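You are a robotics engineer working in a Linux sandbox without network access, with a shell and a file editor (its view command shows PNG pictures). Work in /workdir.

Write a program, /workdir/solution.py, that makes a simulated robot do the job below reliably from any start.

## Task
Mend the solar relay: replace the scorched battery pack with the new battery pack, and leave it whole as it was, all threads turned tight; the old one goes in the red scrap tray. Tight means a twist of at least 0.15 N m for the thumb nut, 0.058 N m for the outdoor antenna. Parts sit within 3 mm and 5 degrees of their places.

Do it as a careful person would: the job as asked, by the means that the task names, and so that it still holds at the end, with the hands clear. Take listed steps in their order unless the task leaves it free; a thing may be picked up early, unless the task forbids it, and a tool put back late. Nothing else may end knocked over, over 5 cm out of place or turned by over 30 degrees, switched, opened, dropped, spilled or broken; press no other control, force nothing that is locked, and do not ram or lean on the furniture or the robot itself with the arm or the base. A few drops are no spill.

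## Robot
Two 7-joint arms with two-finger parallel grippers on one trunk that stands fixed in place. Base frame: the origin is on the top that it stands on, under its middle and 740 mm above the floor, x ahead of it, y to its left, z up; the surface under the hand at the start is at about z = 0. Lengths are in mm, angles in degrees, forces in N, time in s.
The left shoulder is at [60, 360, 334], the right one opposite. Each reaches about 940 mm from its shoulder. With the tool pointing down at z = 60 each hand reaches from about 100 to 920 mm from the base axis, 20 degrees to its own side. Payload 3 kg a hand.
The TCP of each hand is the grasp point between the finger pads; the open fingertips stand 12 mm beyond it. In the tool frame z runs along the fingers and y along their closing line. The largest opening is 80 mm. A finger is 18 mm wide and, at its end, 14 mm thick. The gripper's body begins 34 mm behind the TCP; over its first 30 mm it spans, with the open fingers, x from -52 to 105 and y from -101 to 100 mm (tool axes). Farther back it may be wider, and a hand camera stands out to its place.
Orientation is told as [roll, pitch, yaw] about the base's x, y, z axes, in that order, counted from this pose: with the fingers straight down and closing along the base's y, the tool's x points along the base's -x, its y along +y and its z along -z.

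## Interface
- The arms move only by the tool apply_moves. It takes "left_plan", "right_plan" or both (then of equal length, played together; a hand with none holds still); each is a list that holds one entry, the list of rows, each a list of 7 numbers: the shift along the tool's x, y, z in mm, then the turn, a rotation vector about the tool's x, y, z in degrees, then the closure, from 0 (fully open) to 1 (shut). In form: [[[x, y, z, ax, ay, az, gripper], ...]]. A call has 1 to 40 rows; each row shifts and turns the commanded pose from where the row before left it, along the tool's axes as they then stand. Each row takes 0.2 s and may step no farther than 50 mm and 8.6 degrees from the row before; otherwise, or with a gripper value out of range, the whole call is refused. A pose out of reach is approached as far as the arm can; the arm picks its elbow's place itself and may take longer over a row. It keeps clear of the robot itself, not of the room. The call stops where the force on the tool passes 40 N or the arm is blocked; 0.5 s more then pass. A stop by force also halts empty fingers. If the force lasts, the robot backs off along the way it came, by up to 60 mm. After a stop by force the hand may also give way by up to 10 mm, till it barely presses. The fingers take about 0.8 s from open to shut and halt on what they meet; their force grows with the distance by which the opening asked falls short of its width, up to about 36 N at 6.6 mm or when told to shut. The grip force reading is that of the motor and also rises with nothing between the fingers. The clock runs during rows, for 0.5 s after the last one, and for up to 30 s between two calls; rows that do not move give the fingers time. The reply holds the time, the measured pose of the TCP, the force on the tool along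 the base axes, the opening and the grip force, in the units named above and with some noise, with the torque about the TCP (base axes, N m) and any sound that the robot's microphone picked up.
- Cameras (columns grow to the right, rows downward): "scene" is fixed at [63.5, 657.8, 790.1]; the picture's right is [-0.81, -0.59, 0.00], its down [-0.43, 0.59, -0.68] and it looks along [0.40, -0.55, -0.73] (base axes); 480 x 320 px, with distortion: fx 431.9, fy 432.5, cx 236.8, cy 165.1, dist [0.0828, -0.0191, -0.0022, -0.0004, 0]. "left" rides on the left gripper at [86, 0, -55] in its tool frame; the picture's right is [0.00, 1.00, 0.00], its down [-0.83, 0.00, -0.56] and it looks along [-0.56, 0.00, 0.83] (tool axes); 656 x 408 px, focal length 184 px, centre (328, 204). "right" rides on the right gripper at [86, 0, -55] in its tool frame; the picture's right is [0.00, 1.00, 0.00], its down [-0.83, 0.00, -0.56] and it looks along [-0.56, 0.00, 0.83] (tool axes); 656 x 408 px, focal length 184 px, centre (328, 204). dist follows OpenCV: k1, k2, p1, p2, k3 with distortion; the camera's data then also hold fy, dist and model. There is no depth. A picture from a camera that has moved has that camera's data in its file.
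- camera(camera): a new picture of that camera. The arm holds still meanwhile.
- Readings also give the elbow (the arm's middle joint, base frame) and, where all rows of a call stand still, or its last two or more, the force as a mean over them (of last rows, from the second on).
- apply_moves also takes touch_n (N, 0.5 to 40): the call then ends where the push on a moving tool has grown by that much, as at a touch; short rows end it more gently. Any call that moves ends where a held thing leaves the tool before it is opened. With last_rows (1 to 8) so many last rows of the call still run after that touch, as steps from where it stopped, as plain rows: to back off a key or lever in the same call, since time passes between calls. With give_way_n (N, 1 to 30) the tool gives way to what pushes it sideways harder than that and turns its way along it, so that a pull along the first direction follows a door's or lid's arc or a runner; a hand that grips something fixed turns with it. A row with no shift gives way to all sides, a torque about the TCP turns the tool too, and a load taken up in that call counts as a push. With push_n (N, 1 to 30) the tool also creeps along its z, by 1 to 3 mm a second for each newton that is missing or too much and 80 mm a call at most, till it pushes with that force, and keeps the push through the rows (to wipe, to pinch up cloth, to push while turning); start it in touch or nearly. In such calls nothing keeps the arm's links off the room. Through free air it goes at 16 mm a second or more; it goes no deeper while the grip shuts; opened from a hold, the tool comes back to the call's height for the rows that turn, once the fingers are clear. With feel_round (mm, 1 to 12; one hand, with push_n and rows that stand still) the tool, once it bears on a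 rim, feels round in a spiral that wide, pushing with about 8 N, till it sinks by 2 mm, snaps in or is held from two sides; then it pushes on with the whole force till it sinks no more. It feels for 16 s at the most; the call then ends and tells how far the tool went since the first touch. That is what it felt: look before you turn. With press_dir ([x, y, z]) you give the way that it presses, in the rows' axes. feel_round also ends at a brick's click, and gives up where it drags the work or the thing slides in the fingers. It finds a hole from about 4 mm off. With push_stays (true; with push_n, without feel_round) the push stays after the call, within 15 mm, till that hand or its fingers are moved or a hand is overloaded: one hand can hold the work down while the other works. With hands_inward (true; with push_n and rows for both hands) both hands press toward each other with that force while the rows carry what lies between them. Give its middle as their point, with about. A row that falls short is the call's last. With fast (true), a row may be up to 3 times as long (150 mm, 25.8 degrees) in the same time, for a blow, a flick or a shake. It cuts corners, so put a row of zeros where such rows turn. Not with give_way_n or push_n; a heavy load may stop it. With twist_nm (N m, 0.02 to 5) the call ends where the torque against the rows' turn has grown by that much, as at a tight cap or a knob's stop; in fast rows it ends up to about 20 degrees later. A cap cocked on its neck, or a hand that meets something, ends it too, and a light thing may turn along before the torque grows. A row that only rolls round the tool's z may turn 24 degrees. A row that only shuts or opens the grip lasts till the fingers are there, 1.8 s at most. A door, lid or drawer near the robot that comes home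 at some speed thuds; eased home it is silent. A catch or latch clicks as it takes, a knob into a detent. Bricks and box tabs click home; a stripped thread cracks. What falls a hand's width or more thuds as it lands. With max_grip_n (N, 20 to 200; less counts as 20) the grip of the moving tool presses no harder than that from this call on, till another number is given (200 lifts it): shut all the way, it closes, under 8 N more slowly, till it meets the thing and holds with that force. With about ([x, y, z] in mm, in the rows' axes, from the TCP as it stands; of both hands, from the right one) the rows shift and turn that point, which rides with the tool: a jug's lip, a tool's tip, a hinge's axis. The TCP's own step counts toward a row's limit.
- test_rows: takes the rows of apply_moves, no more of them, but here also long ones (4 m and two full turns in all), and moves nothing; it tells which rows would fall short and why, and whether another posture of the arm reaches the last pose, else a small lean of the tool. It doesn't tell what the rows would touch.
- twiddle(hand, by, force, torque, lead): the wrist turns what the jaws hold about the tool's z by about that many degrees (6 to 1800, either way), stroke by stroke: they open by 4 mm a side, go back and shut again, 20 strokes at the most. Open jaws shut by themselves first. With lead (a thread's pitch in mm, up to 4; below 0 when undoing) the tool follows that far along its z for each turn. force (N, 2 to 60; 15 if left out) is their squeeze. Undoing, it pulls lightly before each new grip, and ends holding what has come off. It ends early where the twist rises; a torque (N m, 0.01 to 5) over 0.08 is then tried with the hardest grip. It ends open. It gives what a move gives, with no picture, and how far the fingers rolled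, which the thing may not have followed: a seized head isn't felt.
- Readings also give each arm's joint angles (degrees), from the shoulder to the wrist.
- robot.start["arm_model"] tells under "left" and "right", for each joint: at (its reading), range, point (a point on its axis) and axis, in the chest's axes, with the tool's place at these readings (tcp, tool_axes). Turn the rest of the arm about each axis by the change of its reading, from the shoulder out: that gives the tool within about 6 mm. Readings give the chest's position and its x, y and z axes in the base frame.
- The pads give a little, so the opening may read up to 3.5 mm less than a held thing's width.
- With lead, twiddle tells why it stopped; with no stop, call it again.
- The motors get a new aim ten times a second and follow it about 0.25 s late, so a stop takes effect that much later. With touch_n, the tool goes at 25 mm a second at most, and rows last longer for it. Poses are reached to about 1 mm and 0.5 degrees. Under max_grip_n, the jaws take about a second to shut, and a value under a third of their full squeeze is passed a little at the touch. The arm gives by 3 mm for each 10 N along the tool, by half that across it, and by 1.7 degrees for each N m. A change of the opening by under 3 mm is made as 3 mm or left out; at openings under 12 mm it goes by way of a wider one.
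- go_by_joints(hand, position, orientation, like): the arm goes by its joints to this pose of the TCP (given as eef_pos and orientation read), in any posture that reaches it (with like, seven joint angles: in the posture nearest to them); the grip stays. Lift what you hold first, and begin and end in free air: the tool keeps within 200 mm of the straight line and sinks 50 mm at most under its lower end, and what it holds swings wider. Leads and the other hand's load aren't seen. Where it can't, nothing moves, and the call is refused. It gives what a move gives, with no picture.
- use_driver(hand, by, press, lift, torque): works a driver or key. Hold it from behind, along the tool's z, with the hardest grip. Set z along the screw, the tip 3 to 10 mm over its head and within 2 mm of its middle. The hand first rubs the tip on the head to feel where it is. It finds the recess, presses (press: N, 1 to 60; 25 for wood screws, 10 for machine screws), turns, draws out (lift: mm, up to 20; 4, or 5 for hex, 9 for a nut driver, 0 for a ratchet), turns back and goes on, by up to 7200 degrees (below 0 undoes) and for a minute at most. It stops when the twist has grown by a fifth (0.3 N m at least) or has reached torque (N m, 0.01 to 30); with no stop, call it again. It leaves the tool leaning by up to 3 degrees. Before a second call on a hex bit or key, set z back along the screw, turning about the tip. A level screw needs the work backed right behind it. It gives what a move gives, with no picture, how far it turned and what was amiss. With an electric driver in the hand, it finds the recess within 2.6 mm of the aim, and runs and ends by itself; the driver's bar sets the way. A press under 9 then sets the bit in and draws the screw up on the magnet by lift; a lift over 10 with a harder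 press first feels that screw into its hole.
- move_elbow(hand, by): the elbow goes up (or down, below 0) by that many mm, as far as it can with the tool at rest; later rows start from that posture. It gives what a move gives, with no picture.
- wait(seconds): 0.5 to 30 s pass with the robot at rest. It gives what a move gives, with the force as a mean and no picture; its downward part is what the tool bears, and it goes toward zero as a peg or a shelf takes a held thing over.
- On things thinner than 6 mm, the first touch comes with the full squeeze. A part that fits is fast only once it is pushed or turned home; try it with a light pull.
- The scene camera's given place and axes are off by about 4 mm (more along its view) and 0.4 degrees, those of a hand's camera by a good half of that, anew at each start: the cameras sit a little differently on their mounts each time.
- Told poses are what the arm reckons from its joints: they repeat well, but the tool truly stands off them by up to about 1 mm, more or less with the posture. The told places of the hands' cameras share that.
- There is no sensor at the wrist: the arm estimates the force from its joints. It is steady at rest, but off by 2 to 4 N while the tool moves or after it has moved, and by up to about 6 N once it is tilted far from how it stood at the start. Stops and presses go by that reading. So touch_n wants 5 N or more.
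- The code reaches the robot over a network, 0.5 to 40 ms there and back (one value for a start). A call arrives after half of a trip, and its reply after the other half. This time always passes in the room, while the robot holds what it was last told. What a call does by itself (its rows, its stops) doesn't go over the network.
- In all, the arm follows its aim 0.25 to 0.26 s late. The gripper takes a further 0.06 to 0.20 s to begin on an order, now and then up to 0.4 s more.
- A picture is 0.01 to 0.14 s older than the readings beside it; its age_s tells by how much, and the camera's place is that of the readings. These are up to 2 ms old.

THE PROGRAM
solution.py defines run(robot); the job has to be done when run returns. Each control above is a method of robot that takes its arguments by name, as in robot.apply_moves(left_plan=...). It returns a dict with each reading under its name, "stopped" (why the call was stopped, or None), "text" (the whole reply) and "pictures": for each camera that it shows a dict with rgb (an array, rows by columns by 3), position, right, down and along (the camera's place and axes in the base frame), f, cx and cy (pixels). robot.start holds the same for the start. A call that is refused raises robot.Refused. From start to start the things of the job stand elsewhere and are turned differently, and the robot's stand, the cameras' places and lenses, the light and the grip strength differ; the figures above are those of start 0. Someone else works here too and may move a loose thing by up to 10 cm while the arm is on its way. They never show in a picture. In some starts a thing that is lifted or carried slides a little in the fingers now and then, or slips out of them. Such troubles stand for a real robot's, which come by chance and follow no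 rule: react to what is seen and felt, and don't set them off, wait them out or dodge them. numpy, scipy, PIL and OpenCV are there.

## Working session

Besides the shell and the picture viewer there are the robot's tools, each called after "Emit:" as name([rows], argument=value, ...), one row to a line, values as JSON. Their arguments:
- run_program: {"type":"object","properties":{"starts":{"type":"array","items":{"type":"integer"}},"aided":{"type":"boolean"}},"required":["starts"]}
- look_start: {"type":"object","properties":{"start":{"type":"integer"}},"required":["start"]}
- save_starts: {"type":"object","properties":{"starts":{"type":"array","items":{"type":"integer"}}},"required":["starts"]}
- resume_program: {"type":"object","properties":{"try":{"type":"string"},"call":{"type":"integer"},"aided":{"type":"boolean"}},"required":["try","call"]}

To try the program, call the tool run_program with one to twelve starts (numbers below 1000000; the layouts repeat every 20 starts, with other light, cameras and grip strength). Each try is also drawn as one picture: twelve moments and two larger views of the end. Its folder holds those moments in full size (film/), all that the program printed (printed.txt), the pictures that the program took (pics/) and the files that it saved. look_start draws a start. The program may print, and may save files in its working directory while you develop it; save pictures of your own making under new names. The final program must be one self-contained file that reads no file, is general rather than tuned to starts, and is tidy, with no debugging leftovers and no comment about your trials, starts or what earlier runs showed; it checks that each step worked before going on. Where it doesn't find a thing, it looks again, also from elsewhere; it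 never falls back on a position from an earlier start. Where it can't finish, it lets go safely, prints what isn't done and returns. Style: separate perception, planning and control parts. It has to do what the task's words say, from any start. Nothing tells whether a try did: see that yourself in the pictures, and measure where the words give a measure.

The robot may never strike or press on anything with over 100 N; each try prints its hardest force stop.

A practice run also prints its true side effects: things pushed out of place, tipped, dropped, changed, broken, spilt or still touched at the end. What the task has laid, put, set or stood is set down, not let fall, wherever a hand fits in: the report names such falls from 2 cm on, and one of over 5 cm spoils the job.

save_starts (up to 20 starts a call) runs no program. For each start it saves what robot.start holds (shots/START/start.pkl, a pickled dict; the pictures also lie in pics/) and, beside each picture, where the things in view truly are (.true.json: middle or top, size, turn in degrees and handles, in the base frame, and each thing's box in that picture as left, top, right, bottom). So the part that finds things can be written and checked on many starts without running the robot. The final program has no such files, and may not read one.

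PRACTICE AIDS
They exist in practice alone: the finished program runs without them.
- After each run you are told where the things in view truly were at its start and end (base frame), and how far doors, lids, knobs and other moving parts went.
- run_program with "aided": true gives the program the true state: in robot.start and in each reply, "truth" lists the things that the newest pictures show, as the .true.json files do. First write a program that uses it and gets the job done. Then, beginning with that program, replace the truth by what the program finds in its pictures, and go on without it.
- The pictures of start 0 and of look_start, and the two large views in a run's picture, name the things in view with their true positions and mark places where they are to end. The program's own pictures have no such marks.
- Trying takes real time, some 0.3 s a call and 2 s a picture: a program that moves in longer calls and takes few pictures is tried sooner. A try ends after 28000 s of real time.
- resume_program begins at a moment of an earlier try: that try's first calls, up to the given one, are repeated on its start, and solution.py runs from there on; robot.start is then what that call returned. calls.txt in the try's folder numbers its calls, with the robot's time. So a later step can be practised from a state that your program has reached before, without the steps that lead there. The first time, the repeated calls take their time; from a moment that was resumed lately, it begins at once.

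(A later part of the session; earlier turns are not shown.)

```bash
cd /workdir && cat src/26_scene.py src/17_parts.py src/15_models.py
```

```text
FOUND, FAINT = 0.3, 0.21
TIPS = [(0, 0, 0), (22, 0, 0), (-22, 0, 0), (0, 22, 0), (0, -22, 0), (0, 45, 0), (0, -45, 0)]


def settled(part, pose, floor):
    """The pose in which a part comes to rest on a floor if it is let go a little tipped."""
    way = part.ways[part.way_of(pose)]
    yaw = Pose(pose.R @ way.T).yaw
    return Pose.flat(*(pose @ part.model.centre)[:2], floor, yaw) @ resting(part.model, way)


def is_pinched(part, tool, width):
    """Whether a part is as wide between the pads as the jaws are open."""
    x, y, z = (tool.inverse() @ part.pose @ part.model.skin).T
    across = y[(np.abs(x) < 10) & (z < 12.5)]
    return len(across) > 0 and np.ptp(across) > width - 1


def is_sure(fit):
    return fit.quality > 0.5 or (fit.quality > FOUND and fit.edges > 0.7)


class Scene:
    """What is believed to be where; pictures keep it up to date."""

    def __init__(self):
        self.wood = self.around = self.leaflet = None
        self.missed = []
        self.base, self.tray = Thing("relay", BASE, Pose()), Thing("tray", TRAY, Pose())
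        self.parts = relay_parts()
        self.cover = next(part for part in self.parts if part.model is COVER)
        self.old_pack, self.new_pack = self.parts[-2:]
        self.new_pack.where = "table"
        self.place_relay(Pose())

    def relay(self):
        """The base with the parts on it, the one that shows most first."""
        fitted = [part for part in self.parts if part.where == "relay"]
        return sorted([self.base, *fitted], key=lambda thing: thing.model is not COVER)

    def strays(self):
        return [part for part in self.parts if part.where == "astray"]

    def lies_on_relay(self, part):
        return (np.abs(self.base.pose.inverse() @ part.pose @ part.model.skin) < (92, 50, 200)).all(1).any()

    def things(self, *without):
        everything = [self.leaflet, self.tray, self.base, *[part for part in self.parts if part.where]]
        return [thing for thing in everything if thing not in without]

    @contextlib.contextmanager
    def without(self, parts):
        """The scene as it would be with these parts gone."""
        places = [part.where for part in parts]
        for part in parts:
            part.where = None
        yield
        for part, where in zip(parts, places):
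            part.where = where

    def heights(self, *without):
        return height_map(self.things(*without), self.around)

    def surface(self, part):
        """Raster of the heights at which a part could rest."""
        return np.max([tops(thing) for thing in self.things(part, self.leaflet)], axis=0)

    def place_relay(self, pose):
        self.base.pose = Pose.flat(*pose.t[:2], 0, pose.yaw)
        for part in self.parts:
            if part.where == "relay":
                part.pose = self.base.pose @ part.slot

    def update(self, body, fit):
        """Take over the place and yaw that a fit gives a resting body."""
        thing, period = body[0], body[0].model.period
        if self.base in body:
            self.place_relay(fit.things[body.index(self.base)].pose)
        elif 1 < thing.pose.tilt < 179:
            thing.pose = fit.pose
        else:
            turned = wrap(fit.pose.yaw - thing.pose.yaw, period) if period else 0
            thing.pose = Pose(turn([0, 0, turned]) @ thing.pose.R, (*fit.pose.t[:2], thing.pose.t[2]))

    def survey(self, views):
        """Find everything in pictures of the whole table. False if something is missing."""
        self.wood = bare_wood(views)
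        self.leaflet = find_leaflet(self.wood, views)
        if self.leaflet is None:
            return False
        self.around = surroundings(self.wood)
        relay, mount, middle = self.relay(), views[0].mount, np.array([400, 50])
        trials = []
        for fit in search(relay, views, [self.leaflet], middle, 520):
            mount.error = Pose()
            trials.append((fit_mount(fit.things, views, [self.leaflet]), mount.error))
        fit, mount.error = max(trials, key=lambda trial: trial[0].quality, default=(None, Pose()))
        log("survey", [round(float(f.quality), 2) for f, _ in trials], mount.vector())  # DEV
        if fit is None or fit.quality < FOUND:
            return False
        self.update(relay, fit)
        self.leaflet = fit_pose([self.leaflet], views, relay).things[0]
        known = [self.leaflet, *relay]
        for thing in (self.tray, self.new_pack):
            fits = search([thing], views, known, middle, 520)
            log("survey", thing.name, [round(float(f.quality), 2) for f in fits])  # DEV
            if not fits or fits[0].quality < FOUND:
                return False
            self.update([thing], fits[0])
            known.append(thing)
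        return True

    def calibrate(self, views):
        """Fit a camera's mount and the relay's pose together."""
        relay = self.relay()
        fit = fit_mount(relay, views, self.things(*relay))
        log("calibrate", fit.quality, views[0].mount.vector())  # DEV
        views[0].mount.known = fit.quality > 0.55
        if views[0].mount.known:
            self.update(relay, fit)
        return views[0].mount.known

    def follow(self, thing, views, span=130, least=FOUND):
        """Bring a resting thing's pose up to date, searching if it has been moved. False if it isn't seen."""
        body = self.relay() if thing in self.relay() else [thing]
        others = self.things(*body)
        fit = fit_pose(body, views, others, STILL)
        if not is_sure(fit) and span and thing.pose.tilt < 1:
            log("  weak", thing.name, fit.quality)  # DEV
            yaws = thing.pose.yaw + np.arange(-90, 90, 10)
            fits = search(body, views, others, body[0].pose.t, span, yaws=yaws)
            for found in fits if thing in self.parts and self.base not in body else ():
                found.quality *= plausibility(found.things[0], self.surface(thing))
            found = best(fit, *fits)
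            fit = found if found.quality > 1.3 * fit.quality else fit
        if self.base in body:
            fit = shaken(fit, views, others)
        elif thing.model.period == 360 and thing.pose.tilt < 1:
            fit = best(fit, fit_pose(turned_round(fit.things), views, others))
        report("follow", body[0].name, fit, body[0])  # DEV
        if fit.quality < least:
            return False
        self.update(body, fit)
        return True

    def follow_thread(self, part, view):
        """Follow the relay while the hand is at a threaded part. Returns by how much it has turned about that."""
        body, yaw = [part, *[thing for thing in self.relay() if thing is not part]], self.base.pose.yaw
        axis = Pose.flat(*part.pose.t[:2])
        moves = [axis @ Pose.flat(0, 0, 0, angle) @ axis.inverse() for angle in range(-24, 25, 8)]
        fit = best(*[fit_pose([thing.at(move @ thing.pose) for thing in body], [view], self.things(*body), STILL)
                     for move in moves])
        report("thread", part.name, fit, part)  # DEV
        if fit.quality < FOUND:
            raise Lost("the relay is not where it was")
        self.update(body, fit)
        return abs(wrap(self.base.pose.yaw - yaw))

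    def is_hidden(self, thing, view):
        """Whether other things stand between the camera and the place where a loose thing should be."""
        return thing not in self.relay() and len(outline(view, [thing], self.things(thing))[0]) < 12

    def is_unmoved(self, part, view):
        """Whether a part between the open jaws, where it shows poorly in their shadow, is still as believed."""
        before = part.pose.t
        seen = self.is_hidden(part, view) or self.follow(part, [view], 0, FOUND / 2)
        return seen and np.linalg.norm(part.pose.t - before) < 2.5

    def review(self, views, missing):
        """Update all resting things that these pictures show well, but for a missing one. Note parts that are gone."""
        for thing in [self.base, self.tray, *[part for part in self.parts if part.where == "table"]]:
            if thing is not missing and sum(np.linalg.norm(view.camera.t - thing.centre) < 380
                                            and view.contains(view.project(thing.centre), 30) for view in views) > 1:
                before = thing.pose.t
                stayed = self.follow(thing, views) and np.linalg.norm(thing.pose.t - before) < 12
                if not stayed and thing in self.parts and thing not in self.missed:
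                    self.missed.append(thing)

    def follow_held(self, part, view):
        """Measure how a part sits in the fingers; it is left as believed where the picture doesn't tell."""
        others, axes = self.things(part), view.hand.pose.R
        spread = IN_HAND if part.model.period else ROUND_IN_HAND
        fit = fit_pose([part], [view], others, spread, axes)
        if fit.edges < 0.65:
            log("  weak held", part.name, fit.quality, fit.edges)  # DEV
            lower = [part.at(part.pose.shifted(z=-z)) for z in (4, 8, 13)]
            slid = best(*[fit_pose([guess], [view], others, spread, axes) for guess in lower])
            if slid.quality > 1.2 * fit.quality and is_pinched(slid.things[0], view.hand.pose, view.opening):
                fit = slid
        report("held", part.name, fit, part)  # DEV
        if fit.edges > 0.5 and fit.area > 0.3:
            part.pose = fit.pose

    def locate(self, part, views, middle, span, least=FAINT):
        """Find a part however it has come to lie: in its slot, on something level or propped up. False if unseen."""
        others, surface = self.things(part), self.surface(part)
        props = grown(surface, part.model.radius)

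        def on_surface(places):
            return places + np.outer(cell_values(surface, places), (0, 0, 1))

        def on_props(places):
            return np.vstack([places[cell_values(props, places) > z] + (0, 0, z) for z in range(0, 80, 8)])

        def rate(fits):
            """Of poses that fit alike, those that are borne, level and upright are the likelier."""
            for fit in fits:
                tipped = min(abs(fit.pose.tilt - Pose(way).tilt) for way in part.ways) > 1.5
                fit.quality *= plausibility(fit.things[0], surface) * 0.9 ** (tipped + (fit.pose.tilt > 45))
            return sorted(fits, key=lambda fit: -fit.quality)

        ways = [resting(part.model, way) for way in part.ways]
        tries = round(4 + 90 / part.model.radius)
        fits = rate(search([part], views, others, middle, span, ways, on_surface, tries=tries))
        guesses = [fit.things for fit in fits[:4]] + [[turned_over(fit.things[0])] for fit in fits[:2]]
        guesses += [[part]] if part.where else []
        fits += rate([fit_pose(guess, views, others, FREE) for guess in guesses])
        for yaw in (0, 180):
            home = self.base.pose @ part.slot @ Pose.flat(0, 0, part.turns * PITCH, yaw)
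            fits.append(fit_pose([part.at(home)], views, others, SEATED))
        if best(*fits).quality < 0.5 and len(on_props(square(middle, span, 8))):
            ways = [resting(part.model, turn(tip) @ way) for way in part.ways for tip in TIPS]
            fits += rate(search([part], views, others, middle, span, ways, on_props, FREE))
        fit = best(*fits)
        log("  cands", *[f"{f.quality:.2f}@{f.things[0].centre.round().astype(int).tolist()}t{f.pose.tilt:.0f}" for f in sorted(fits, key=lambda f: -f.quality)[:4]])  # DEV
        report("locate", part.name, fit, part)  # DEV
        if fit.quality < least:
            return False
        self.settle(part, fit.pose)
        return True

    def settle(self, part, pose):
        """Note a part's pose, turned as little as its symmetry allows, and tell from it where the part is."""
        if part.model.period == 180:
            pose = min(pose, pose @ Pose.flat(0, 0, 0, 180), key=lambda p: -p.R[:, 0] @ part.pose.R[:, 0])
        elif not part.model.period and 3 < pose.tilt < 177:
            if part.model is SLEEVE and pose.tilt > 90:
                pose = flipped(pose)
            pose = pose @ Pose.flat(0, 0, 0, math.degrees(math.atan2(-pose.R[2, 1], -pose.R[2, 0])))
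        in_slot = (self.base.pose @ part.slot).inverse() @ pose
        in_tray = self.tray.pose.inverse() @ pose @ part.model.centre
        turned = abs(wrap(in_slot.yaw, 180)) if part.model.period else 0
        level = settled(part, pose, 0)
        if np.linalg.norm(in_slot.t[:2]) < 3.5 and max(in_slot.tilt, turned) < 6 and pose.t[2] < STUD_TOP:
            part.where = "studs"
        elif part is self.old_pack and (np.abs(in_tray) < (62, 42, 26)).all() and abs(wrap(pose.tilt, 90)) < 12:
            part.where = "tray"
        elif abs(level.tilt - pose.tilt) < 4 and abs((level.t - pose.t)[2]) < 2.2:
            part.where, pose = "table" if level.tilt < 1 else "astray", level
        else:
            part.where = "astray"
        part.pose = pose
        log("  settled", part.where, pose.t, pose.tilt)  # DEV

    def is_seated(self, part, views):
        fit = fit_pose([part], views, self.things(part), SEATED, reaches=(4, 3, 2, 2))
        report("seated", part.name, fit, part)  # DEV
        turned = abs(fit.move.yaw) if part.model.period else 0
        return (fit.quality > FOUND and np.linalg.norm(fit.pose.t - part.pose.t) < 2.5
                and max(turned, fit.pose.tilt) < 4)

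    def relay_is_flat(self, view):
        relay = self.relay()
        fit = fit_pose(relay, [view], self.things(*relay), LIFTED)
        report("flat", relay[0].name, fit, relay[0])  # DEV
        return fit.quality > FOUND and fit.pose.tilt < 1.5 and fit.pose.t[2] - relay[0].pose.t[2] < 2


DOWN = np.diag([-1.0, 1.0, -1.0])
LYING, OVER = (0, 90, 0), (0, 180, 0)
ACROSS, ALONG, ENDWISE = (0, 0, 0), (0, 0, 90), (90, 0, 0)
BACKS = (2, 5.5, 8.5, 10.5)


class Grip:
    """The tool's pose in a part's frame, with the jaws' opening on the way there and their reading on the part.

    proper: the part can be fitted with it. cost: how much less it is liked than the usual grip.
    """

    def __init__(self, pose, opening, width, proper=False, cost=0.0):
        self.pose, self.opening, self.width, self.proper, self.cost = pose, opening, width, proper, cost


class Part(Thing):
    """A part of the relay.

    slot: its place in the relay. height, opening, width, yaws: of its usual grip from above.
    ways: the turns, other than upright, in which it can lie; those that are soonest set right come first.
    holds: how else it can be pinched, as the direction of the closing line, the width and points between the pads.
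    tip: the greatest tilt at which it may be let go on the table and still settles upright.
    turns, torque: of its thread, if it has one, and the twist at which that is tight (N m).
    where: "relay" (fitted), "studs" (loose in its slot), "table" (upright), "astray", "tray", "hand" or None.
    """

    def __init__(self, name, model, slot, height, opening, width, yaws=ALL_ROUND, ways=(), holds=(),
                 tip=0, turns=0, torque=0.0):
        super().__init__(name, model, Pose())
        self.slot, self.where = Pose.flat(*slot), "relay"
        self.height, self.opening, self.width, self.yaws = height, opening, width, yaws
        self.ways, self.holds = [turn(way) for way in ((0, 0, 0), *ways)], holds
        self.tip, self.turns, self.torque = tip, turns, torque

    def way_of(self, pose):
        """Index of the way of lying that a pose is nearest to."""
        return int(np.argmax([way[2] @ pose.R[2] for way in self.ways]))

    def upright_grips(self, proper=True):
        shifts = (0, 20, -20) if self.model in (OLD_PACK, NEW_PACK) else (0,)
        return [Grip(Pose.flat(shift, 0, self.height, yaw) @ Pose(DOWN), opening, self.width, proper and not shift,
                     5 * abs(shift) + 8 * (self.opening - opening))
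                for yaw in (self.yaws if self.model.period else [0]) for shift in shifts
                for opening in (self.opening, self.width + 6)]

    def leaning_grips(self):
        """Grips from all sides of each hold, with the middle of the pads (best) or with their corners."""
        grips = []
        for closing, width, points in self.holds:
            sides, leans = (0, 180), range(0, 360, 6)
            if not self.model.period:
                sides, leans = (sides, (90, 270)) if closing == ENDWISE else ((0,), leans)
            for side, lean in itertools.product(sides, leans):
                R = turn(closing) @ turn([0, 0, side]) @ DOWN @ turn([0, lean, 0])
                for (rank, point), aside, back in itertools.product(enumerate(points), (0, 3.5, -3.5, 7, -7), BACKS):
                    pose = Pose(R, point + R @ (aside, 0, -back))
                    cost = 200 + 6 * back + 8 * abs(aside) + 50 * bool(rank)
                    grips += [Grip(pose, min(80, width + 11), width, cost=cost),
                              Grip(pose, width + 5, width, cost=cost + 50)]
        return grips


def flipped(sleeve):
    """The same pose of a sleeve, whose ends are alike, counted from its other end."""
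    return sleeve @ Pose(turn(OVER), (0, 0, SLEEVE.height))


def on_axis(*heights):
    return [(0, 0, z) for z in heights]


def relay_parts():
    """The parts in the order in which they come off, and the new pack last."""
    antenna = dict(height=71, opening=22, width=9.6, ways=[(0, 92, 0)], turns=3, torque=0.058,
                   holds=[(ACROSS, 9.7, on_axis(66, 86, 46)), (ACROSS, 14, on_axis(12, 3, 21))])
    nut = dict(height=14.5, opening=32, width=24.4, ways=[LYING, (0, 40, 0), OVER], tip=18, turns=6, torque=0.15,
               holds=[(ACROSS, 24.4, on_axis(10.4, 14, 6.5)), (ACROSS, 14, on_axis(1.5)),
                      (ENDWISE, 15.6, [(0, 0, 8), (5, 0, 8), (-5, 0, 8)])])
    cover = dict(height=71, opening=32, width=13.9, yaws=(90, 270), ways=[(90, 0, 0), (-90, 0, 0)], tip=18,
                 holds=[(ALONG, 13.9, [(0, y, 70) for y in (0, 14, -14)])])
    board = dict(height=15.3, opening=42, width=22.9, yaws=(0, 180), ways=[OVER], tip=18,
                 holds=[(ACROSS, 22.9, on_axis(8)), (ALONG, 30, on_axis(8)),
                        (ACROSS, 43.5, [(x, 0, 1) for x in (0, 48, -48)])])
    sleeve = dict(height=14.5, opening=28, width=15.1, yaws=(-15, 0, 15, 165, 180, 195), ways=[LYING], tip=24,
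                  holds=[(ACROSS, 15.1, on_axis(8, 12.5)), (ENDWISE, 13.6, [(0, 0, 7), (5.5, 0, 7), (-5.5, 0, 7)])])
    clamp = dict(height=17.3, opening=28, width=13.0, yaws=(0, 180), ways=[(105, 0, 0), (-105, 0, 0), OVER], tip=42,
                 holds=[(ACROSS, 13, on_axis(10)), (ALONG, 38.8, on_axis(12)),
                        (ACROSS, 19.6, [(x, 0, 2) for x in (0, 46, -46)])])
    pack = dict(height=23.4, opening=54, width=37.4, yaws=(0, 180), tip=24,
                ways=[(90, 0, 0), (-90, 0, 0), LYING, (0, -90, 0), OVER],
                holds=[(ACROSS, 37.4, [*on_axis(10, 15, 4), (24, 0, 10), (-24, 0, 10)]),
                       (ALONG, 67.6, on_axis(10, 15, 4)), (ENDWISE, 19.6, [(0, y, 10) for y in (0, 12, -12)])])
    return [Part("antenna", ANTENNA, (*POST, 67), **antenna),
            *[Part("thumb nut", NUT, (*stud, 67), **nut) for stud in STUDS],
            Part("cover", COVER, (0, 0, 10), **cover),
            Part("board", BOARD, (0, 0, 48), **board),
            *[Part("sleeve", SLEEVE, (*stud, 34), **sleeve) for stud in STUDS],
            Part("clamp", CLAMP, (0, 0, 30), **clamp),
            Part("old pack", OLD_PACK, (0, 0, 10), **pack),
            Part("new pack", NEW_PACK, (0, 0, 10), **pack)]


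STUDS = ((44, 0), (-44, 0))
POST = (-70, 26)
STUD_TOP = 76
PITCH = 1.0
ALL_ROUND = tuple(range(0, 360, 15))

BASE = Model(
    [box(GREY, 184.3, 100, 5, 10, cut=3, bevel=0.7, marks=[(ANY, rect(72, 41.6, 10))])]
    + [box(DARK, 164.3, 3.4, 10, 13.35, y=side * 42.3) for side in (1, -1)]
    + [box(DARK, 3.4, 80, 10, 13.35, x=side * 84.4) for side in (1, -1)]
    + [rod(ANY, [(4.6, 10), (4.6, STUD_TOP)], x, y, 10, traced=False) for x, y in (*STUDS, POST)], 6)
COVER = Model(
    [box(GREY, 180.3, 96, 0, 57, cut=2, bevel=0.4,
         marks=[(NAVY, rect(125.1, 17.6, 57, 10.1, side * 35.1)) for side in (1, -1)]
         + [(DARK, ring(3.6, 57, x, y, 10)) for x, y in STUDS] + [(DARK, ring(4.15, 57, *POST, 10))]),
     box(GREY, 14, 44, 57, 75, traced=False)], 6)
NUT = Model([rod(BLUE, [(12.9, 4.8), (12.9, 15.45), (12.35, 16)], marks=[(HOLE, ring(3, 16, n=10))]),
             rod(BLUE, [(7.2, 0), (7.2, 4.8)]), rod(HOLE, [(3, -0.01), (3, 0.01)], n=10)], 3, period=0)
ANTENNA = Model([rod(DARK, [(5.4, 24.2), (4.93, 92.8), (2.9, 96)], n=12),
                 rod(DARK, [(7.3, 0), (7.3, 24.2)], n=12)], 3, period=0)
SLEEVE = Model([rod(WHITE, [(8, 0), (8, 14)], marks=[(HOLE, ring(3.9, 14, n=10))]),
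                rod(HOLE, [(3.9, -0.01), (3.9, 0.01)], n=10)], 2.5, period=0)
CLAMP = Model([box(ORANGE, 107.4, 20, 0, 4, cut=1.5, marks=[(ANY, ring(3.4, 4, x, y, 10)) for x, y in STUDS]),
               box(ORANGE, 39.1, 13, 4, 15, bevel=0.4)], 3, period=180)
BOARD = Model([box(RED, 111.5, 43.9, 0, 1.6, cut=1.5, marks=[(ANY, ring(3.7, 1.6, x, y, 10)) for x, y in STUDS]),
               box(RED, 30.5, 23.9, 1.6, 12.25, marks=[(WHITE, rect(30.3, 23.7, 12.25))])], 4, period=180)
NEW_PACK = Model([box(BLUE, 67.9, 37.8, 0, 20, cut=1.5, bevel=1.7,
                      marks=[(PAPER, rect(39.3, 20, 20, -7)), (YELLOW, rect(7.7, 16.6, 20, 22.6))])], 3)
OLD_PACK = Model([box(BROWN, 67.6, 37.3, 0, 20, cut=1.5, bevel=1.9,
                      marks=[(PAPER, rect(23, 20, 20, -15.3)), (GLOSSY, ring(16.5, 20, 13.5))])], 3)
TRAY_FLOOR = 4
TRAY = Model([box(RED, 139.3, 99.5, 0, TRAY_FLOOR, cut=3, traced=False)]
             + [box(RED, 135, 3.3, TRAY_FLOOR, 23.6, y=side * 48.1) for side in (1, -1)]
             + [box(RED, 3.3, 95, TRAY_FLOOR, 23.6, x=side * 68) for side in (1, -1)], 6, period=180)
LEAFLET = Model([Solid(GREY, rect(420, 170, 0, y=-11), rect(420, 2, 265, y=39))], 14)
MAST = Model([rod(ANY, [(55, 0), (55, 60)]), box(ANY, 190, 64, 60, 107, x=-27), box(ANY, 140, 44, 107, 900, x=-60)], 50)
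SHOULDER = Model([rod(ANY, [(100, 0), (100, 900)])], 50)
FIXTURES = [Thing("mast", MAST, Pose()), *[Thing("shoulder", SHOULDER, Pose.flat(60, y)) for y in (360, -360)]]
```

```bash
cd /workdir && cat src/30_planning.py src/00_head.py
```

```text
# =============================================================================
# Planning
# =============================================================================
# A stance is a pose of the tool as (x, y, z, yaw, lean about its x, lean about its y).
# Its yaw is not wrapped: it tells how far the wrist is wound.

WRIST_IN_TOOL = (0, 0, -215)
CEILING = 480
MOST_LEAN = 56


def upright(x, y, z, yaw):
    return np.array([x, y, z, yaw, 0.0, 0.0])


def changed(stance, z=None, yaw=None):
    return np.r_[stance[:2], stance[2] if z is None else z, stance[3] if yaw is None else yaw, stance[4:]]


def backed(stance, distance):
    """The stance drawn back along the tool's axis."""
    return np.r_[tool_pose(stance) @ (0, 0, -distance), stance[3:]]


def lean_of(tool):
    return 180 - tool.tilt


def tool_pose(stance):
    return Pose(turn([0, 0, stance[3]]) @ DOWN @ turn([stance[4], stance[5], 0]), stance[:3])


def stance_of(pose, near_yaw):
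    down = -pose.R[2]
    axis = np.cross(down, (0, 0, 1))
    lean = unit(axis) * math.degrees(math.atan2(np.linalg.norm(axis), down[2]))
    yaw = Pose(pose.R @ turn(lean).T @ DOWN).yaw
    return np.r_[pose.t, near_yaw + wrap(yaw - near_yaw), lean[:2]]


def between(start, goal, step):
    """Stances from start to goal, close enough for one row each."""
    gap = np.asarray(goal) - start
    n = max(1, math.ceil(np.linalg.norm(gap[:3]) / step), math.ceil(np.linalg.norm(gap[3:]) / 8.2))
    return list(np.linspace(start, goal, n + 1)[1:])


class Reach:
    """Where one arm works well with the tool pointing down."""

    NEAR, FAR, CAMERA_NEAR, OTHER_NEAR = 285, 788, 228, 190
    WRIST = (-190, 100)

    def __init__(self, side):
        self.refused = []
        self.sign = 1 if side == "left" else -1
        self.shoulder = np.array([60.0, 360.0 * self.sign])
        self.open_side = (-80 * self.sign, -45 * self.sign)
        self.rest = upright(280, 670 * self.sign, 380, 50 * self.sign)

    def distance(self, place):
        return np.linalg.norm(np.asarray(place)[..., :2] - self.shoulder, axis=-1)

    def bearing(self, place):
        way = np.asarray(place)[..., :2] - self.shoulder
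        return np.degrees(np.arctan2(way[..., 1], way[..., 0]))

    def place_at(self, distance, bearing):
        return self.shoulder + distance * np.array([math.cos(math.radians(bearing)), math.sin(math.radians(bearing))])

    def yaw_at(self, place, wrist):
        return self.bearing(place) + self.sign * wrist

    def wrist(self, stance):
        return self.sign * (stance[3] - self.bearing(stance))

    def stance_for(self, tool):
        """The stance for a pose of the tool, with the wrist wound to lie nearest to the middle of its range."""
        return stance_of(tool, self.yaw_at(tool.t, sum(self.WRIST) / 2))

    def covers(self, place):
        return (self.NEAR < self.distance(place)) & (self.distance(place) < self.FAR)

    def allows(self, stance):
        wrist, camera = tool_pose(stance) @ [WRIST_IN_TOOL, (113, 0, -50)]
        return (self.covers(wrist) and self.distance(camera) >= self.CAMERA_NEAR
                and self.WRIST[0] <= self.wrist(stance) <= self.WRIST[1])

    def ease(self, stance):
        """By how much the wrist keeps off the limits of its reach and off the other arm's shoulder."""
        wrist = tool_pose(stance) @ WRIST_IN_TOOL
        own, other = self.distance(wrist), self.distance(wrist * (1, -1, 1))
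        return min(own - self.NEAR, self.FAR - own, other - self.OTHER_NEAR)

    def has_refused(self, stance):
        """Whether the arm has already failed to get to a stance like this one."""
        return any((np.abs(stance - other) < (20, 20, 60, 35, 7, 7)).all() for other in self.refused)

    def nearest(self, place, margin=90):
        """The place nearest to the given one where the wrist may turn all round."""
        own, other = self.distance(CELLS), self.distance(CELLS * (1, -1))
        places = CELLS[(self.NEAR + margin < own) & (own < self.FAR - margin) & (other > self.OTHER_NEAR + margin)]
        return places[np.linalg.norm(places - place[:2], axis=1).argmin()]


def slab(x0, x1, y0, y1, z):
    x, y = np.meshgrid(*[np.linspace(a, b, math.ceil(abs(b - a) / 9) + 1) for a, b in ((x0, x1), (y0, y1))])
    return np.c_[x.ravel(), y.ravel(), np.full(x.size, z)]


def hand_slabs(opening, least=None):
    """The underside of gripper, camera and fingers as (x0, x1, y0, y1, z), in the tool frame.

    least: the narrowest opening that the fingers pass through, if they move.
    """
    slabs = [(-26, 26, -101, 101, -34), (-33, 33, -101, 101, -48), (-53, -26, -17, 17, -44), (26, 114, -35, 35, -46)]
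    inner = (opening if least is None else least) / 2
    return slabs + [(-9, 9, *sorted((side * inner, side * (opening / 2 + outer))), z)
                    for side in (1, -1) for outer, z in ((14, 12), (21, -6), (40, -20))]


@functools.lru_cache(64)
def hand_points(opening, least=None):
    return np.vstack([slab(*bounds) for bounds in hand_slabs(opening, least)])


def misses(tool, opening, cloud, margin=0.5):
    """Whether the open hand, coming along its axis to a pose, misses all points of a cloud."""
    local = tool.inverse() @ cloud
    x, y, z = local[(np.abs(local[:, :2]) < 115 + margin).all(1)].T
    slabs = np.array(hand_slabs(opening)[::-1]) + margin * np.array([-1, 1, -1, 1, 1])
    return not any(((z < low) & (x0 < x) & (x < x1) & (y0 < y) & (y < y1)).any() for x0, x1, y0, y1, low in slabs)


def cloud_of(things):
    """Points on the edges and on the tops of things."""
    surface = np.max([tops(thing) for thing in things], axis=0)
    return np.vstack([np.c_[CELLS[surface > 0], surface[surface > 0]], *[t.pose @ t.model.skin for t in things]])


def footprint(model):
    """Points that cover a model's underside."""
    low, high = model.corners.min(0), model.corners.max(0)
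    return slab(low[0], high[0], low[1], high[1], low[2])


WRIST_POINTS = np.vstack([slab(-33, 33, -101, 101, -75), slab(-33, 33, -101, 101, -100), ring(50, -80),
                          ring(63, -130), ring(63, -180), ring(110, -230), ring(110, -300)])


def slack(heights, stance, points):
    """By how much points that ride with the tool clear what is under them."""
    if math.hypot(*stance[4:]) > 20:
        points = np.vstack([points, WRIST_POINTS])
    points = tool_pose(stance) @ points
    return float((points[:, 2] - cell_values(heights, points)).min())


def swing(reach, start, goal):
    """Stances a third of a row apart that swing round the shoulder from start to goal."""
    ends = np.array([[reach.distance(s), reach.bearing(s), *s[2:]] for s in (start, goal)])
    length = math.hypot(ends[1, 0] - ends[0, 0], ends[:, 0].max() * math.radians(ends[1, 1] - ends[0, 1]))
    rows = max(1, math.ceil(length / 34), math.ceil(np.linalg.norm(goal[3:] - start[3:]) / 8.1))
    return [np.r_[reach.place_at(*row[:2]), row[2:]] for row in np.linspace(*ends, 3 * rows + 1)[1:]]


def route(reach, corners, heights, points, floor):
    """Stances past these corners, no higher than the things below demand and no lower than floor."""
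    start, goal = corners[0], corners[-1]
    path = [start, *[stance for a, b in zip(corners, corners[1:]) for stance in swing(reach, a, b)]]
    need = np.array([stance[2] - slack(heights, stance, points) + 10 for stance in path])
    need = np.array([need[max(0, i - 4):i + 5].max() for i in range(0, len(need), 3)])
    need = np.minimum(np.maximum.accumulate(need), np.maximum.accumulate(need[::-1])[::-1])
    gone = np.arange(len(need)) * 25
    z = np.max([need, np.full(len(need), floor), start[2] - gone, goal[2] - gone[::-1]], axis=0)
    path = [start, *[changed(stance, z=height) for stance, height in zip(path[::3], z)], goal]
    return [stance for a, b in zip(path, path[1:]) if np.abs(b - a).max() > 0.01 for stance in between(a, b, 45)]


def way_out(start, heights, points):
    """Stances that take the hand out of the margin round a tall thing, if it stands within that."""
    def is_clear(stance):
        return stance[2] - slack(heights, stance, points) < CEILING - 10

    if is_clear(start):
        return []
    heights = grown(heights, 4)
    steps = [np.r_[shift, yaw, 0, 0] for radius in (0, 10, 25) for shift in ring(radius, 0, n=8)
             for yaw in (0, -15, 15)]
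    goal = next((start + step for step in sorted(steps, key=np.linalg.norm) if is_clear(start + step)), start)
    return between(start, goal, 10)


def routes(reach, start, goal, heights, points, floor):
    """Ways from start to goal, short and low ones first. The wrist turns on the way or at one place."""
    def wound(place, like):
        return np.r_[place[:2], like[2], reach.yaw_at(place, reach.wrist(like)), like[4:]]

    out = way_out(start, heights, points)
    start = out[-1] if out else start
    bearing = (reach.bearing(start) + reach.bearing(goal)) / 2
    places = [start, goal, reach.place_at(420, bearing), reach.place_at(600, bearing)]
    plans = [[start, goal], *[[start, wound(place, start), wound(place, goal), goal] for place in places]]
    ways = [out + (route(reach, corners, heights, points, floor) or [goal]) for corners in plans]
    costs = [(max(stance[2] for stance in way), len(way)) for way in ways]
    order = sorted(range(len(ways)), key=lambda i: costs[i][0] / 8 + costs[i][1])
    return [ways[i] for i in order if costs[i][0] < CEILING]


def is_over_table(tool, opening):
    return (hand_points(opening) @ tool.R[2]).min() + tool.t[2] > 1.5


def rests_clear(tool, opening):
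    """Whether the hand can stand at a pose over an empty table, with its closing line level."""
    return lean_of(tool) < MOST_LEAN and abs(tool.R[2, 1]) < 0.1 and is_over_table(tool, opening)


def behind(skin, centre, heading):
    """Poses of the tool with the shut fingertips just behind a body that is to be pushed along a heading."""
    for lean, yaw in itertools.product((0, 15, -15, 30, -30, 45, -45), (0, 180, 90, 270)):
        R = turn([0, 0, heading + yaw]) @ DOWN @ turn([0, lean, 0])
        tips = rect(18, 28, 12) @ R.T
        start = Pose.flat(*(centre - tips.mean(0))[:2], skin[:, 2].min() + 2 - tips[:, 2].min(), heading)
        tools = (Pose(R, start @ (-back, 0, 0)) for back in range(12, 90, 2))
        yield from itertools.islice((tool for tool in tools if misses(tool, 0, skin, 2)), 1)


def is_inside(points, model, margin):
    return any((points @ solid.normals.T < solid.offsets + margin).all(1).any() for solid in model.solids)


class Planner:
    """Chooses how to grip one part and where to put it next, on its way to "relay", "tray" or "table"."""

    COMFORT, PATIENCE = 35, 16

    def __init__(self, scene, part, goal, main, helper):
        self.scene, self.part, self.goal, self.main, self.helper = scene, part, goal, main, helper
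        self.reaches = [main, helper]
        self.takers = self.reaches if goal == "tray" else [main]
        self.heights = scene.heights(part)
        self.roomy = grown(self.heights, 12)
        self.round_relay = scene.heights(part, *scene.relay())
        self.usual_grips = [grip for grip in part.upright_grips() if not grip.cost]
        self.dead_ends = set()
        self.spots = functools.cache(lambda: self.free_spots(15, self.cover_to_come()) + self.free_spots(50))
        self.rests, self.landing = functools.cache(self.find_rests), functools.cache(self.find_landing)
        self.righting_grips, self.shapes = functools.cache(self.find_righting_grips), functools.cache(self.find_shapes)
        self.goes_direct = functools.cache(lambda reach, grip: bool(self.direct(reach, grip)))

    def stance(self, reach, tool, heights, opening):
        """The stance for a pose of the tool, or None if it is out of reach or not clear."""
        stance = reach.stance_for(tool)
        clear = reach.allows(stance) and slack(heights, stance, hand_points(opening)) > 1.5
        return stance if clear and not reach.has_refused(stance) else None

    def variants(self, pose, in_slot=False):
        """The poses of a round part that are as good as this one."""
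        if self.part.model.period:
            return [pose]
        ends = [pose, flipped(pose)] if self.part.model is SLEEVE and pose.tilt > 45 else [pose]
        return [end @ Pose.flat(0, 0, 0, yaw) for end in ends for yaw in (self.part.yaws if in_slot else ALL_ROUND)]

    # ----- where to put it -----

    def cover_to_come(self):
        """The cover as it will lie, if it has yet to come off: being the largest part, it has the first choice."""
        cover = self.scene.cover
        if cover is self.part or cover.where != "relay":
            return []
        with self.scene.without([self.part]):
            planner = Planner(self.scene, cover, "table", self.main, self.helper)
            choice = planner.pick(self.main.rest)
            return [cover.at(planner.aside(self.main, choice[2])[0][1])] if choice else []

    def free_spots(self, ease, to_come=()):
        """Poses on bare wood, the best first, that leave room for the hand wherever it has yet to work."""
        scene, part = self.scene, self.part
        free = scene.wood & (np.max([self.heights, *map(tops, to_come)], axis=0) == 0)
        room = cv2.distanceTransform(free.astype(np.uint8), cv2.DIST_L2, 5) * CELL
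        loose = [other for other in scene.parts if other is not part and other.where in ("table", "astray")]
        keep_off = [(other.centre, other.opening / 2 + 45) for other in loose]
        traffic = np.zeros(room.shape)
        if part.model.height > 40:
            sooner = [scene.tray, *to_come, *[p for p in scene.parts[scene.parts.index(part):] if p in loose]]
            keep_off += [(scene.base.pose @ (*stud, 0), 140) for stud in STUDS]
            keep_off += [(other.centre, 140) for other in sooner]
            for other in sooner:
                midway = np.linalg.norm(CELLS - (other.centre + scene.base.centre)[:2] / 2, axis=-1)
                traffic += 4 * np.maximum(0, (70 + other.model.radius / 2 if other in to_come else 90) - midway)
        for place, radius in keep_off:
            room[np.linalg.norm(CELLS - place[:2], axis=-1) < radius - ease] = 0
        places = CELLS[::4, ::4][room[::4, ::4] > 15]
        in_front = places[:, 0] > self.main.shoulder[0]
        places = places[in_front & np.any([reach.covers(places) for reach in self.takers], axis=0)]
        drawbacks, spots = self.drawbacks(places, loose), []
        for yaw in range(0, 360 if part.model.period else 1, 20):
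            covered = places[:, None] + (Pose.flat(0, 0, 0, yaw) @ footprint(part.model))[:, :2]
            least = cell_values(room, covered).min(1)
            cost = drawbacks + cell_values(traffic, covered).max(1)
            cost += 3 * np.maximum(0, (90 if part.model is ANTENNA else 50) - least)
            cost += 0.7 * abs(wrap(yaw - part.pose.yaw)) * bool(part.model.period)
            spots += [(c, *place, yaw) for c, place in zip(cost[least > 15], places[least > 15])]
        return [Pose.flat(x, y, 0, yaw) for _, x, y, yaw in sorted(spots)]

    def drawbacks(self, places, loose):
        """Costs of places: by the way to the relay, by what stands on that way and by posts nearby.

        The antenna, which is easily knocked over, stands farther out than the rest.
        """
        middle, model = self.scene.base.centre[:2], self.part.model
        way = np.abs(np.linalg.norm(places - middle, axis=1) - 330 * (model is ANTENNA))
        hurdles = grown(np.max([tops(other) for other in [self.scene.tray, *loose]], axis=0), model.radius + 30)
        hurdles = np.maximum(hurdles, grown(tops(self.scene.leaflet), 110) - 70)
        cramped = sum(np.maximum(0, 240 - np.linalg.norm(places - fixture.pose.t[:2], axis=1)) for fixture in FIXTURES)
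        return way + 3 * cell_values(hurdles, np.linspace(places, middle, 16)).mean(0) + 2 * cramped

    def find_rests(self, axis):
        """Costs and poses in which the part may be let go, the best first; a squat one settles from a little tip."""
        rests = []
        for rank, way in enumerate(self.part.ways):
            most = min(self.part.tip, 18) if rank else self.part.tip
            rests += [(500 * rank + 8 * abs(tip), resting(self.part.model, way @ turn(tip * np.array(axis))))
                      for tip in sorted(range(-most, most + 1, 6), key=abs)]
        return rests

    def find_landing(self, grip):
        """The pose nearest to upright in which a grip can set the part down on an empty table, and its cost."""
        for cost, pose in self.rests(tuple(grip.pose.R[:, 1].round(3))):
            if rests_clear(pose @ grip.pose, grip.opening):
                return pose, cost + lean_of(pose @ grip.pose)
        return None, math.inf

    def direct(self, reach, grip):
        """Pairs of stance and target with which this grip takes the part straight to the relay or the tray."""
        part, scene = self.part, self.scene
        if self.goal == "relay" and reach is self.main and grip.proper:
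            options = [(self.stance(reach, target @ grip.pose, self.round_relay, part.opening), target)
                       for target in self.variants(scene.base.pose @ part.slot, True)]
            return [option for option in options if option[0] is not None]
        way = min(part.ways, key=lambda way: lean_of(Pose(way) @ grip.pose))
        if self.goal == "tray" and lean_of(Pose(way) @ grip.pose) < 3:
            options = []
            for lean, x, yaw in itertools.product((0, 14, -14, 24, -24, 32, -32), (0, -20, 20), range(0, 360, 30)):
                lying = resting(part.model, way @ turn(lean * grip.pose.R[:, 1]))
                target = scene.tray.pose @ Pose.flat(x, 0, TRAY_FLOOR, yaw) @ lying
                stance = self.stance(reach, target @ grip.pose, self.heights, grip.width + 8)
                if stance is not None and reach.ease(stance) > 10:
                    cost = (abs(lean) + abs(x) / 5 + abs(wrap(yaw, 180)) / 8 + abs(reach.wrist(stance) + 45) / 30
                            + max(0, self.COMFORT - reach.ease(stance)))
                    options.append((cost, stance, target))
            return [option[1:] for option in sorted(options, key=lambda option: option[0])[:1]]
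        return []

    def leads_on(self, pose):
        """Whether the part, laid at a pose, is easily picked up again and taken to its goal or set more upright."""
        way = self.part.way_of(pose)
        if cell_values(self.heights, pose @ self.part.model.skin).any():
            return False
        grips = self.righting_grips(way) if way else self.usual_grips
        for (tool, grip), reach in itertools.product(self.approaches(pose, grips), self.takers):
            stance = self.stance(reach, tool, self.roomy, grip.opening)
            if stance is not None and reach.ease(stance) > self.COMFORT:
                if way and misses(tool, grip.opening, self.shapes()[0], 10):
                    return True
                if not way and (self.goal == "table" or self.goes_direct(reach, grip)):
                    return True
        return False

    def find_righting_grips(self, way):
        """From each side, the best grip that takes the part, lying this way on an empty table, nearer to upright."""
        pose = resting(self.part.model, self.part.ways[way])
        grips = [grip for grip in self.part.leaning_grips if rests_clear(pose @ grip.pose, grip.opening)
                 and self.landing(grip)[1] < 500 * way and self.is_safe(grip)]
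        grips.sort(key=lambda grip: grip.cost + self.landing(grip)[1], reverse=True)
        return list({grip.pose.R.round(2).tobytes(): grip for grip in grips}.values())

    def aside(self, reach, grip):
        """Pairs of stance and target with which this grip sets the part down at the best spot on the table."""
        lying, _ = self.landing(grip)
        for spot in self.spots() if lying else ():
            if reach.covers(spot.t):
                options = [(self.stance(reach, place @ lying @ grip.pose, self.roomy, grip.opening), place @ lying)
                           for place in self.variants(spot)]
                options = [(stance, target) for stance, target in options
                           if stance is not None and reach.ease(stance) > self.COMFORT]
                if self.part.way_of(lying):
                    options = [option for option in options if self.leads_on(settled(self.part, option[1], 0))]
                if options and self.leads_on(settled(self.part, options[0][1], 0)):
                    return options
        return []

    def put(self, reach, grip, wrist):
        """Where the held part goes next, as (where, stance, target) with the wrist near an angle; or None."""
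        options = self.direct(reach, grip)
        where, options = (self.goal, options) if options else ("table", self.aside(reach, grip))
        return (where, *min(options, key=lambda option: abs(reach.wrist(option[0]) - wrist))) if options else None

    # ----- how to take it -----

    def approaches(self, pose, grips, in_slot=False):
        """Pairs of tool pose and grip that take the part, at a pose, from above and without touching the table."""
        axes = np.array([grip.pose.R for grip in grips]).reshape(-1, 3, 3)
        for variant in self.variants(pose, in_slot):
            _, closing, pointing = (variant.R[2] @ axes).T
            for index in np.flatnonzero((-pointing > math.cos(math.radians(MOST_LEAN))) & (np.abs(closing) < 0.55)):
                grip = grips[index]
                if is_over_table(variant @ grip.pose, grip.opening):
                    yield variant @ grip.pose, grip

    def is_safe(self, grip):
        """Whether the hand touches the part with its pads only, and not at all on its way in."""
        model = self.part.model
        return not grip.cost or (misses(grip.pose, grip.opening, model.skin, 0.8)
                                 and (grip.pose.inverse() @ model.corners)[:, 2].min() > -30
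                                 and not is_inside(grip.pose @ hand_points(grip.width + 5), model, 1))

    def pick(self, start):
        """The best (reach, stance, grip) from which the part can be put somewhere useful, or None."""
        part = self.part
        if part.where in ("relay", "studs"):
            approaches = self.approaches(part.pose, self.usual_grips, in_slot=True)
            return self.best_pick([self.main], self.round_relay, approaches, start)
        approaches = self.approaches(part.pose, part.upright_grips(part.where == "table"))
        return self.best_pick(self.reaches, self.heights, approaches, start) or self.tight_pick(part.pose, start)

    def find_shapes(self):
        """The exact shapes of the other things, as a cloud, and the heights of what the hand has to keep well off."""
        things = self.scene.things(self.part, self.scene.leaflet)
        return cloud_of(things), self.scene.heights(self.part, *things)

    def tight_pick(self, pose, start):
        """Where the usual grips have no room to spare, try all grips against the exact shapes."""
        part, choice = self.part, None
        cloud, heights = self.shapes()
        ranked = sorted(self.approaches(pose, part.upright_grips(part.where == "table") + part.leaning_grips),
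                        key=lambda option: lean_of(option[0]) + option[1].cost + self.landing(option[1])[1])
        free = ((tool, grip) for tool, grip in ranked if misses(tool, grip.opening, cloud) and self.is_safe(grip))
        while not choice and len(self.dead_ends) < self.PATIENCE and (batch := list(itertools.islice(free, 150))):
            choice = self.best_pick(self.reaches, heights, batch, start)
        return choice

    def best_pick(self, reaches, heights, approaches, start):
        options = []
        for (tool, grip), reach in itertools.product(approaches, reaches):
            stance = self.stance(reach, tool, heights, grip.opening)
            if stance is not None:
                wrist = reach.wrist(stance)
                cost = (grip.cost + 2 * abs(stance[4]) + abs(stance[5]) + 120 * (reach is self.helper)
                        + 0.5 * abs(wrist + 45) + 0.15 * abs(wrist - reach.wrist(start))
                        + (0 if self.goes_direct(reach, grip) else 400 + self.landing(grip)[1])
                        + 30 * max(0, self.COMFORT - 10 - reach.ease(stance)))
                options.append((cost, reach, stance, grip))
        for cost, reach, stance, grip in sorted(options, key=lambda option: option[0]):
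            if cost < math.inf and (reach, grip) not in self.dead_ends and len(self.dead_ends) < self.PATIENCE:
                if self.goes_direct(reach, grip) or self.aside(reach, grip):
                    return reach, stance, grip
                self.dead_ends.add((reach, grip))
        return None

    # ----- how to push it -----

    def slide(self, home):
        """(stance, grip) with which the fitted part can slide the whole relay to a pose; or None."""
        part, heights = self.part, self.round_relay
        if cell_values(heights, home @ footprint(BASE)).any():
            return None
        for grip in [grip for grip in part.upright_grips() if grip.opening < part.opening]:
            first, last = [self.stance(self.main, pose @ grip.pose, heights, grip.opening)
                           for pose in (part.pose, home @ part.slot)]
            if first is not None and last is not None and abs(first[3] - last[3]) < 180:
                return first, grip
        return None

    def shove(self, start):
        """(reach, first stance, last stance) of a push with shut fingers after which the part can be gripped."""
        part = self.part
        skin = part.pose @ part.model.skin
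        surface = np.max([tops(thing) for thing in self.scene.things(part)], axis=0)
        cloud, heights = self.shapes()
        for length, heading in itertools.product((35, 70, 110), range(0, 360, 20)):
            steps = np.outer(np.linspace(0, length, length // 8), turn([0, 0, heading])[:, 0])
            end = part.pose.shifted(*steps[-1] * 0.8)
            if (cell_values(surface, skin + steps[1:, None]) > skin[:, 2] + 1).any():
                continue
            if not cell_values(grown(np.uint8(self.scene.wood), 60), end.t):
                continue
            pushes = ((reach, *[self.stance(reach, tool.shifted(*step), heights, 0) for step in (steps[0], steps[-1])])
                      for tool in behind(skin, part.centre, heading)
                      if all(misses(tool.shifted(*step), 0, cloud) for step in steps) for reach in self.reaches)
            push = next((push for push in pushes if push[1] is not None and push[2] is not None), None)
            if push and self.tight_pick(end, start):
                return push
        return None


"""Mend the solar relay: open it, swap the battery pack and close it again.

The program has five parts:
  geometry    rigid poses and solid models of the things on the table
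  perception  finds those models in the pictures of the hand cameras
  planning    chooses arms, grips, carrying heights and places to lay parts
  control     turns goals into rows for one arm
  job         the steps of the repair, each checked before the next
Lengths are in mm, angles in degrees, forces in N.
"""
import contextlib
import functools
import itertools
import math

import cv2
import numpy as np
from scipy.spatial import ConvexHull
from scipy.spatial.transform import Rotation


class Trouble(Exception):
    """A step has failed."""


class Retry(Trouble):
    """Something is not as it was thought to be; the move has to be planned anew."""


class Blocked(Trouble):
    """The arm was stopped on a way that should have been free."""


class Lost(Trouble):
    """The part in work has got away from the hand."""
```

```bash
cd /workdir && ls runs/071_start24605 && sed -n 450,475p runs/071_start24605/calls.txt | cut -c1-420; cat runs/071_start24605/printed.txt | head -20
```

```text
calls.txt
film
film.png
pics
printed.txt
solution.py
450 675.2 s apply_moves
451 678.3 s apply_moves
452 679.2 s apply_moves
453 680.1 s apply_moves
454 681.3 s apply_moves
455 681.3 s camera
456 682.5 s apply_moves
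457 684.1 s apply_moves
458 729.3 s twiddle
459 730.4 s apply_moves
460 730.5 s camera
461 731.5 s apply_moves
462 732.8 s apply_moves
463 732.9 s test_rows
464 735.8 s apply_moves
465 735.8 s camera
466 735.8 s test_rows
467 739.5 s apply_moves
468 739.6 s camera
469 739.6 s test_rows
470 743.4 s apply_moves
471 743.4 s camera
472 746.2 s test_rows
473 747.4 s apply_moves
474 747.4 s camera
475 747.4 s test_rows
Setback with the thumb nut: the relay is not where it was.
Setback with the thumb nut: the arm was stopped on its way.
Setback with the thumb nut: the arm was stopped on its way.
Setback with the thumb nut: the arm was stopped on its way.
Setback with the thumb nut: the arm was stopped on its way.
Setback with the thumb nut: the arm was stopped on its way.
Setback with the thumb nut: the arm was stopped on its way.
Setback with the thumb nut: the arm was stopped on its way.
Setback with the thumb nut: the arm was stopped on its way.
Setback with the thumb nut: the arm was stopped on its way.
Setback with the thumb nut: the arm was stopped on its way.
Setback with the thumb nut: the arm was stopped on its way.
Setback with the thumb nut: the arm was stopped on its way.
Setback with the thumb nut: the arm was stopped on its way.
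Setback with the thumb nut: the arm was stopped on its way.
Setback with the thumb nut: the arm was stopped on its way.
Setback with the thumb nut: the arm was stopped on its way.
Setback with the thumb nut: the arm was stopped on its way.
Setback with the thumb nut: the arm was stopped on its way.
Setback with the thumb nut: the arm was stopped on its way.
```

```bash
cd /workdir && sed -n 426,436p runs/071_start91338/calls.txt | cut -c1-420; grep -h twiddle runs/07[01]_*/calls.txt | cut -c1-330 | head -50; cat dev/tw.py | head -40
```

```text
426 656.2 s apply_moves
427 657.1 s apply_moves
428 658.3 s apply_moves
429 658.3 s camera
430 659.6 s apply_moves
431 661.1 s apply_moves
432 692.1 s twiddle
433 697.6 s apply_moves
434 697.6 s camera
435 699.7 s apply_moves
436 700.4 s apply_moves
414 654.8 s twiddle
477 781.8 s twiddle
519 864.8 s twiddle
447 692.1 s twiddle
510 816.3 s twiddle
557 902.5 s twiddle
434 706.2 s twiddle
492 825.3 s twiddle
534 905.7 s twiddle
440 697.5 s twiddle
503 823.1 s twiddle
559 918.5 s twiddle
554 861.6 s twiddle
617 983.8 s twiddle
659 1064.3 s twiddle
436 673.7 s twiddle
502 800.8 s twiddle
549 887.1 s twiddle
430 705.7 s twiddle
488 823.2 s twiddle
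533 911.5 s twiddle
410 665.7 s twiddle
468 781.9 s twiddle
510 867.6 s twiddle
438 717.8 s twiddle
499 840.3 s twiddle
541 924.1 s twiddle
556 949.9 s twiddle
418 664.8 s twiddle
476 780.5 s twiddle
518 862.9 s twiddle
413 646.2 s twiddle
481 773.6 s twiddle
533 864.5 s twiddle
458 729.3 s twiddle
475 722.2 s twiddle
536 842.9 s twiddle
578 923.4 s twiddle
446 685.8 s twiddle
524 827.5 s twiddle
566 912.1 s twiddle
449 715.4 s twiddle
507 833.3 s twiddle
549 916.5 s twiddle
424 683.2 s twiddle
527 846.4 s twiddle
586 945.5 s twiddle
412 640.8 s twiddle
475 759.3 s twiddle
517 843.1 s twiddle
def run(robot):
    def mv(rows,**g): return robot.apply_moves(right_plan=[rows],**g)
    def show(r): print([r[k] for k in ('clock','right_eef_pos','right_orientation','right_grip_width')], [l[:70] for l in r['text'].split('\n') if not l.startswith(('clock','left','right','chest'))])
    mv([[0,0,0,0,0,20.2,0.6]]*3)
    mv([[OFF,0,DZ,0,0,0,0.6]])
    if BACK: mv([[0,0,0,0,0,-BACK/4,0.6]]*4)
    show(robot.twiddle(hand='right',by=700,force=15,torque=0.18,lead=1.0))
    robot.camera(camera='right')
```

```bash
cd /workdir && ls runs/071_start24605/pics | grep -E "^4[56]" ; ls runs/071_start91338/pics | grep -E "^4[23]"; ls -d runs/063_* runs/07[2-6]*; ls runs/072*/ runs/072*/film | head -30
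```

```text
450_right.json
450_right.png
453_right.json
453_right.png
457_right.json
457_right.png
461_right.json
461_right.png
467_right.json
467_right.png
420_right.json
420_right.png
423_right.json
423_right.png
426_right.json
426_right.png
430_right.json
430_right.png
437_right.json
437_right.png
runs/063_start5101
runs/063_start5102
runs/063_start5103
runs/063_start5104
runs/063_start5106
runs/063_start5108
runs/063_start5112
runs/063_start5113
runs/063_start5115
runs/063_start5117
runs/063_start5118
runs/063_start5119
runs/072_start24605
runs/073_start24605
runs/074_start24605
runs/075_start24605
runs/076_start24605
runs/072_start24605/:
calls.txt
film
film.png
pics
printed.txt
solution.py

runs/072_start24605/film:
00_0s.png
01_33s.png
02_72s.png
03_98s.png
04_129s.png
05_165s.png
06_234s.png
07_295s.png
08_365s.png
09_459s.png
10_640s.png
11_729s.png
```

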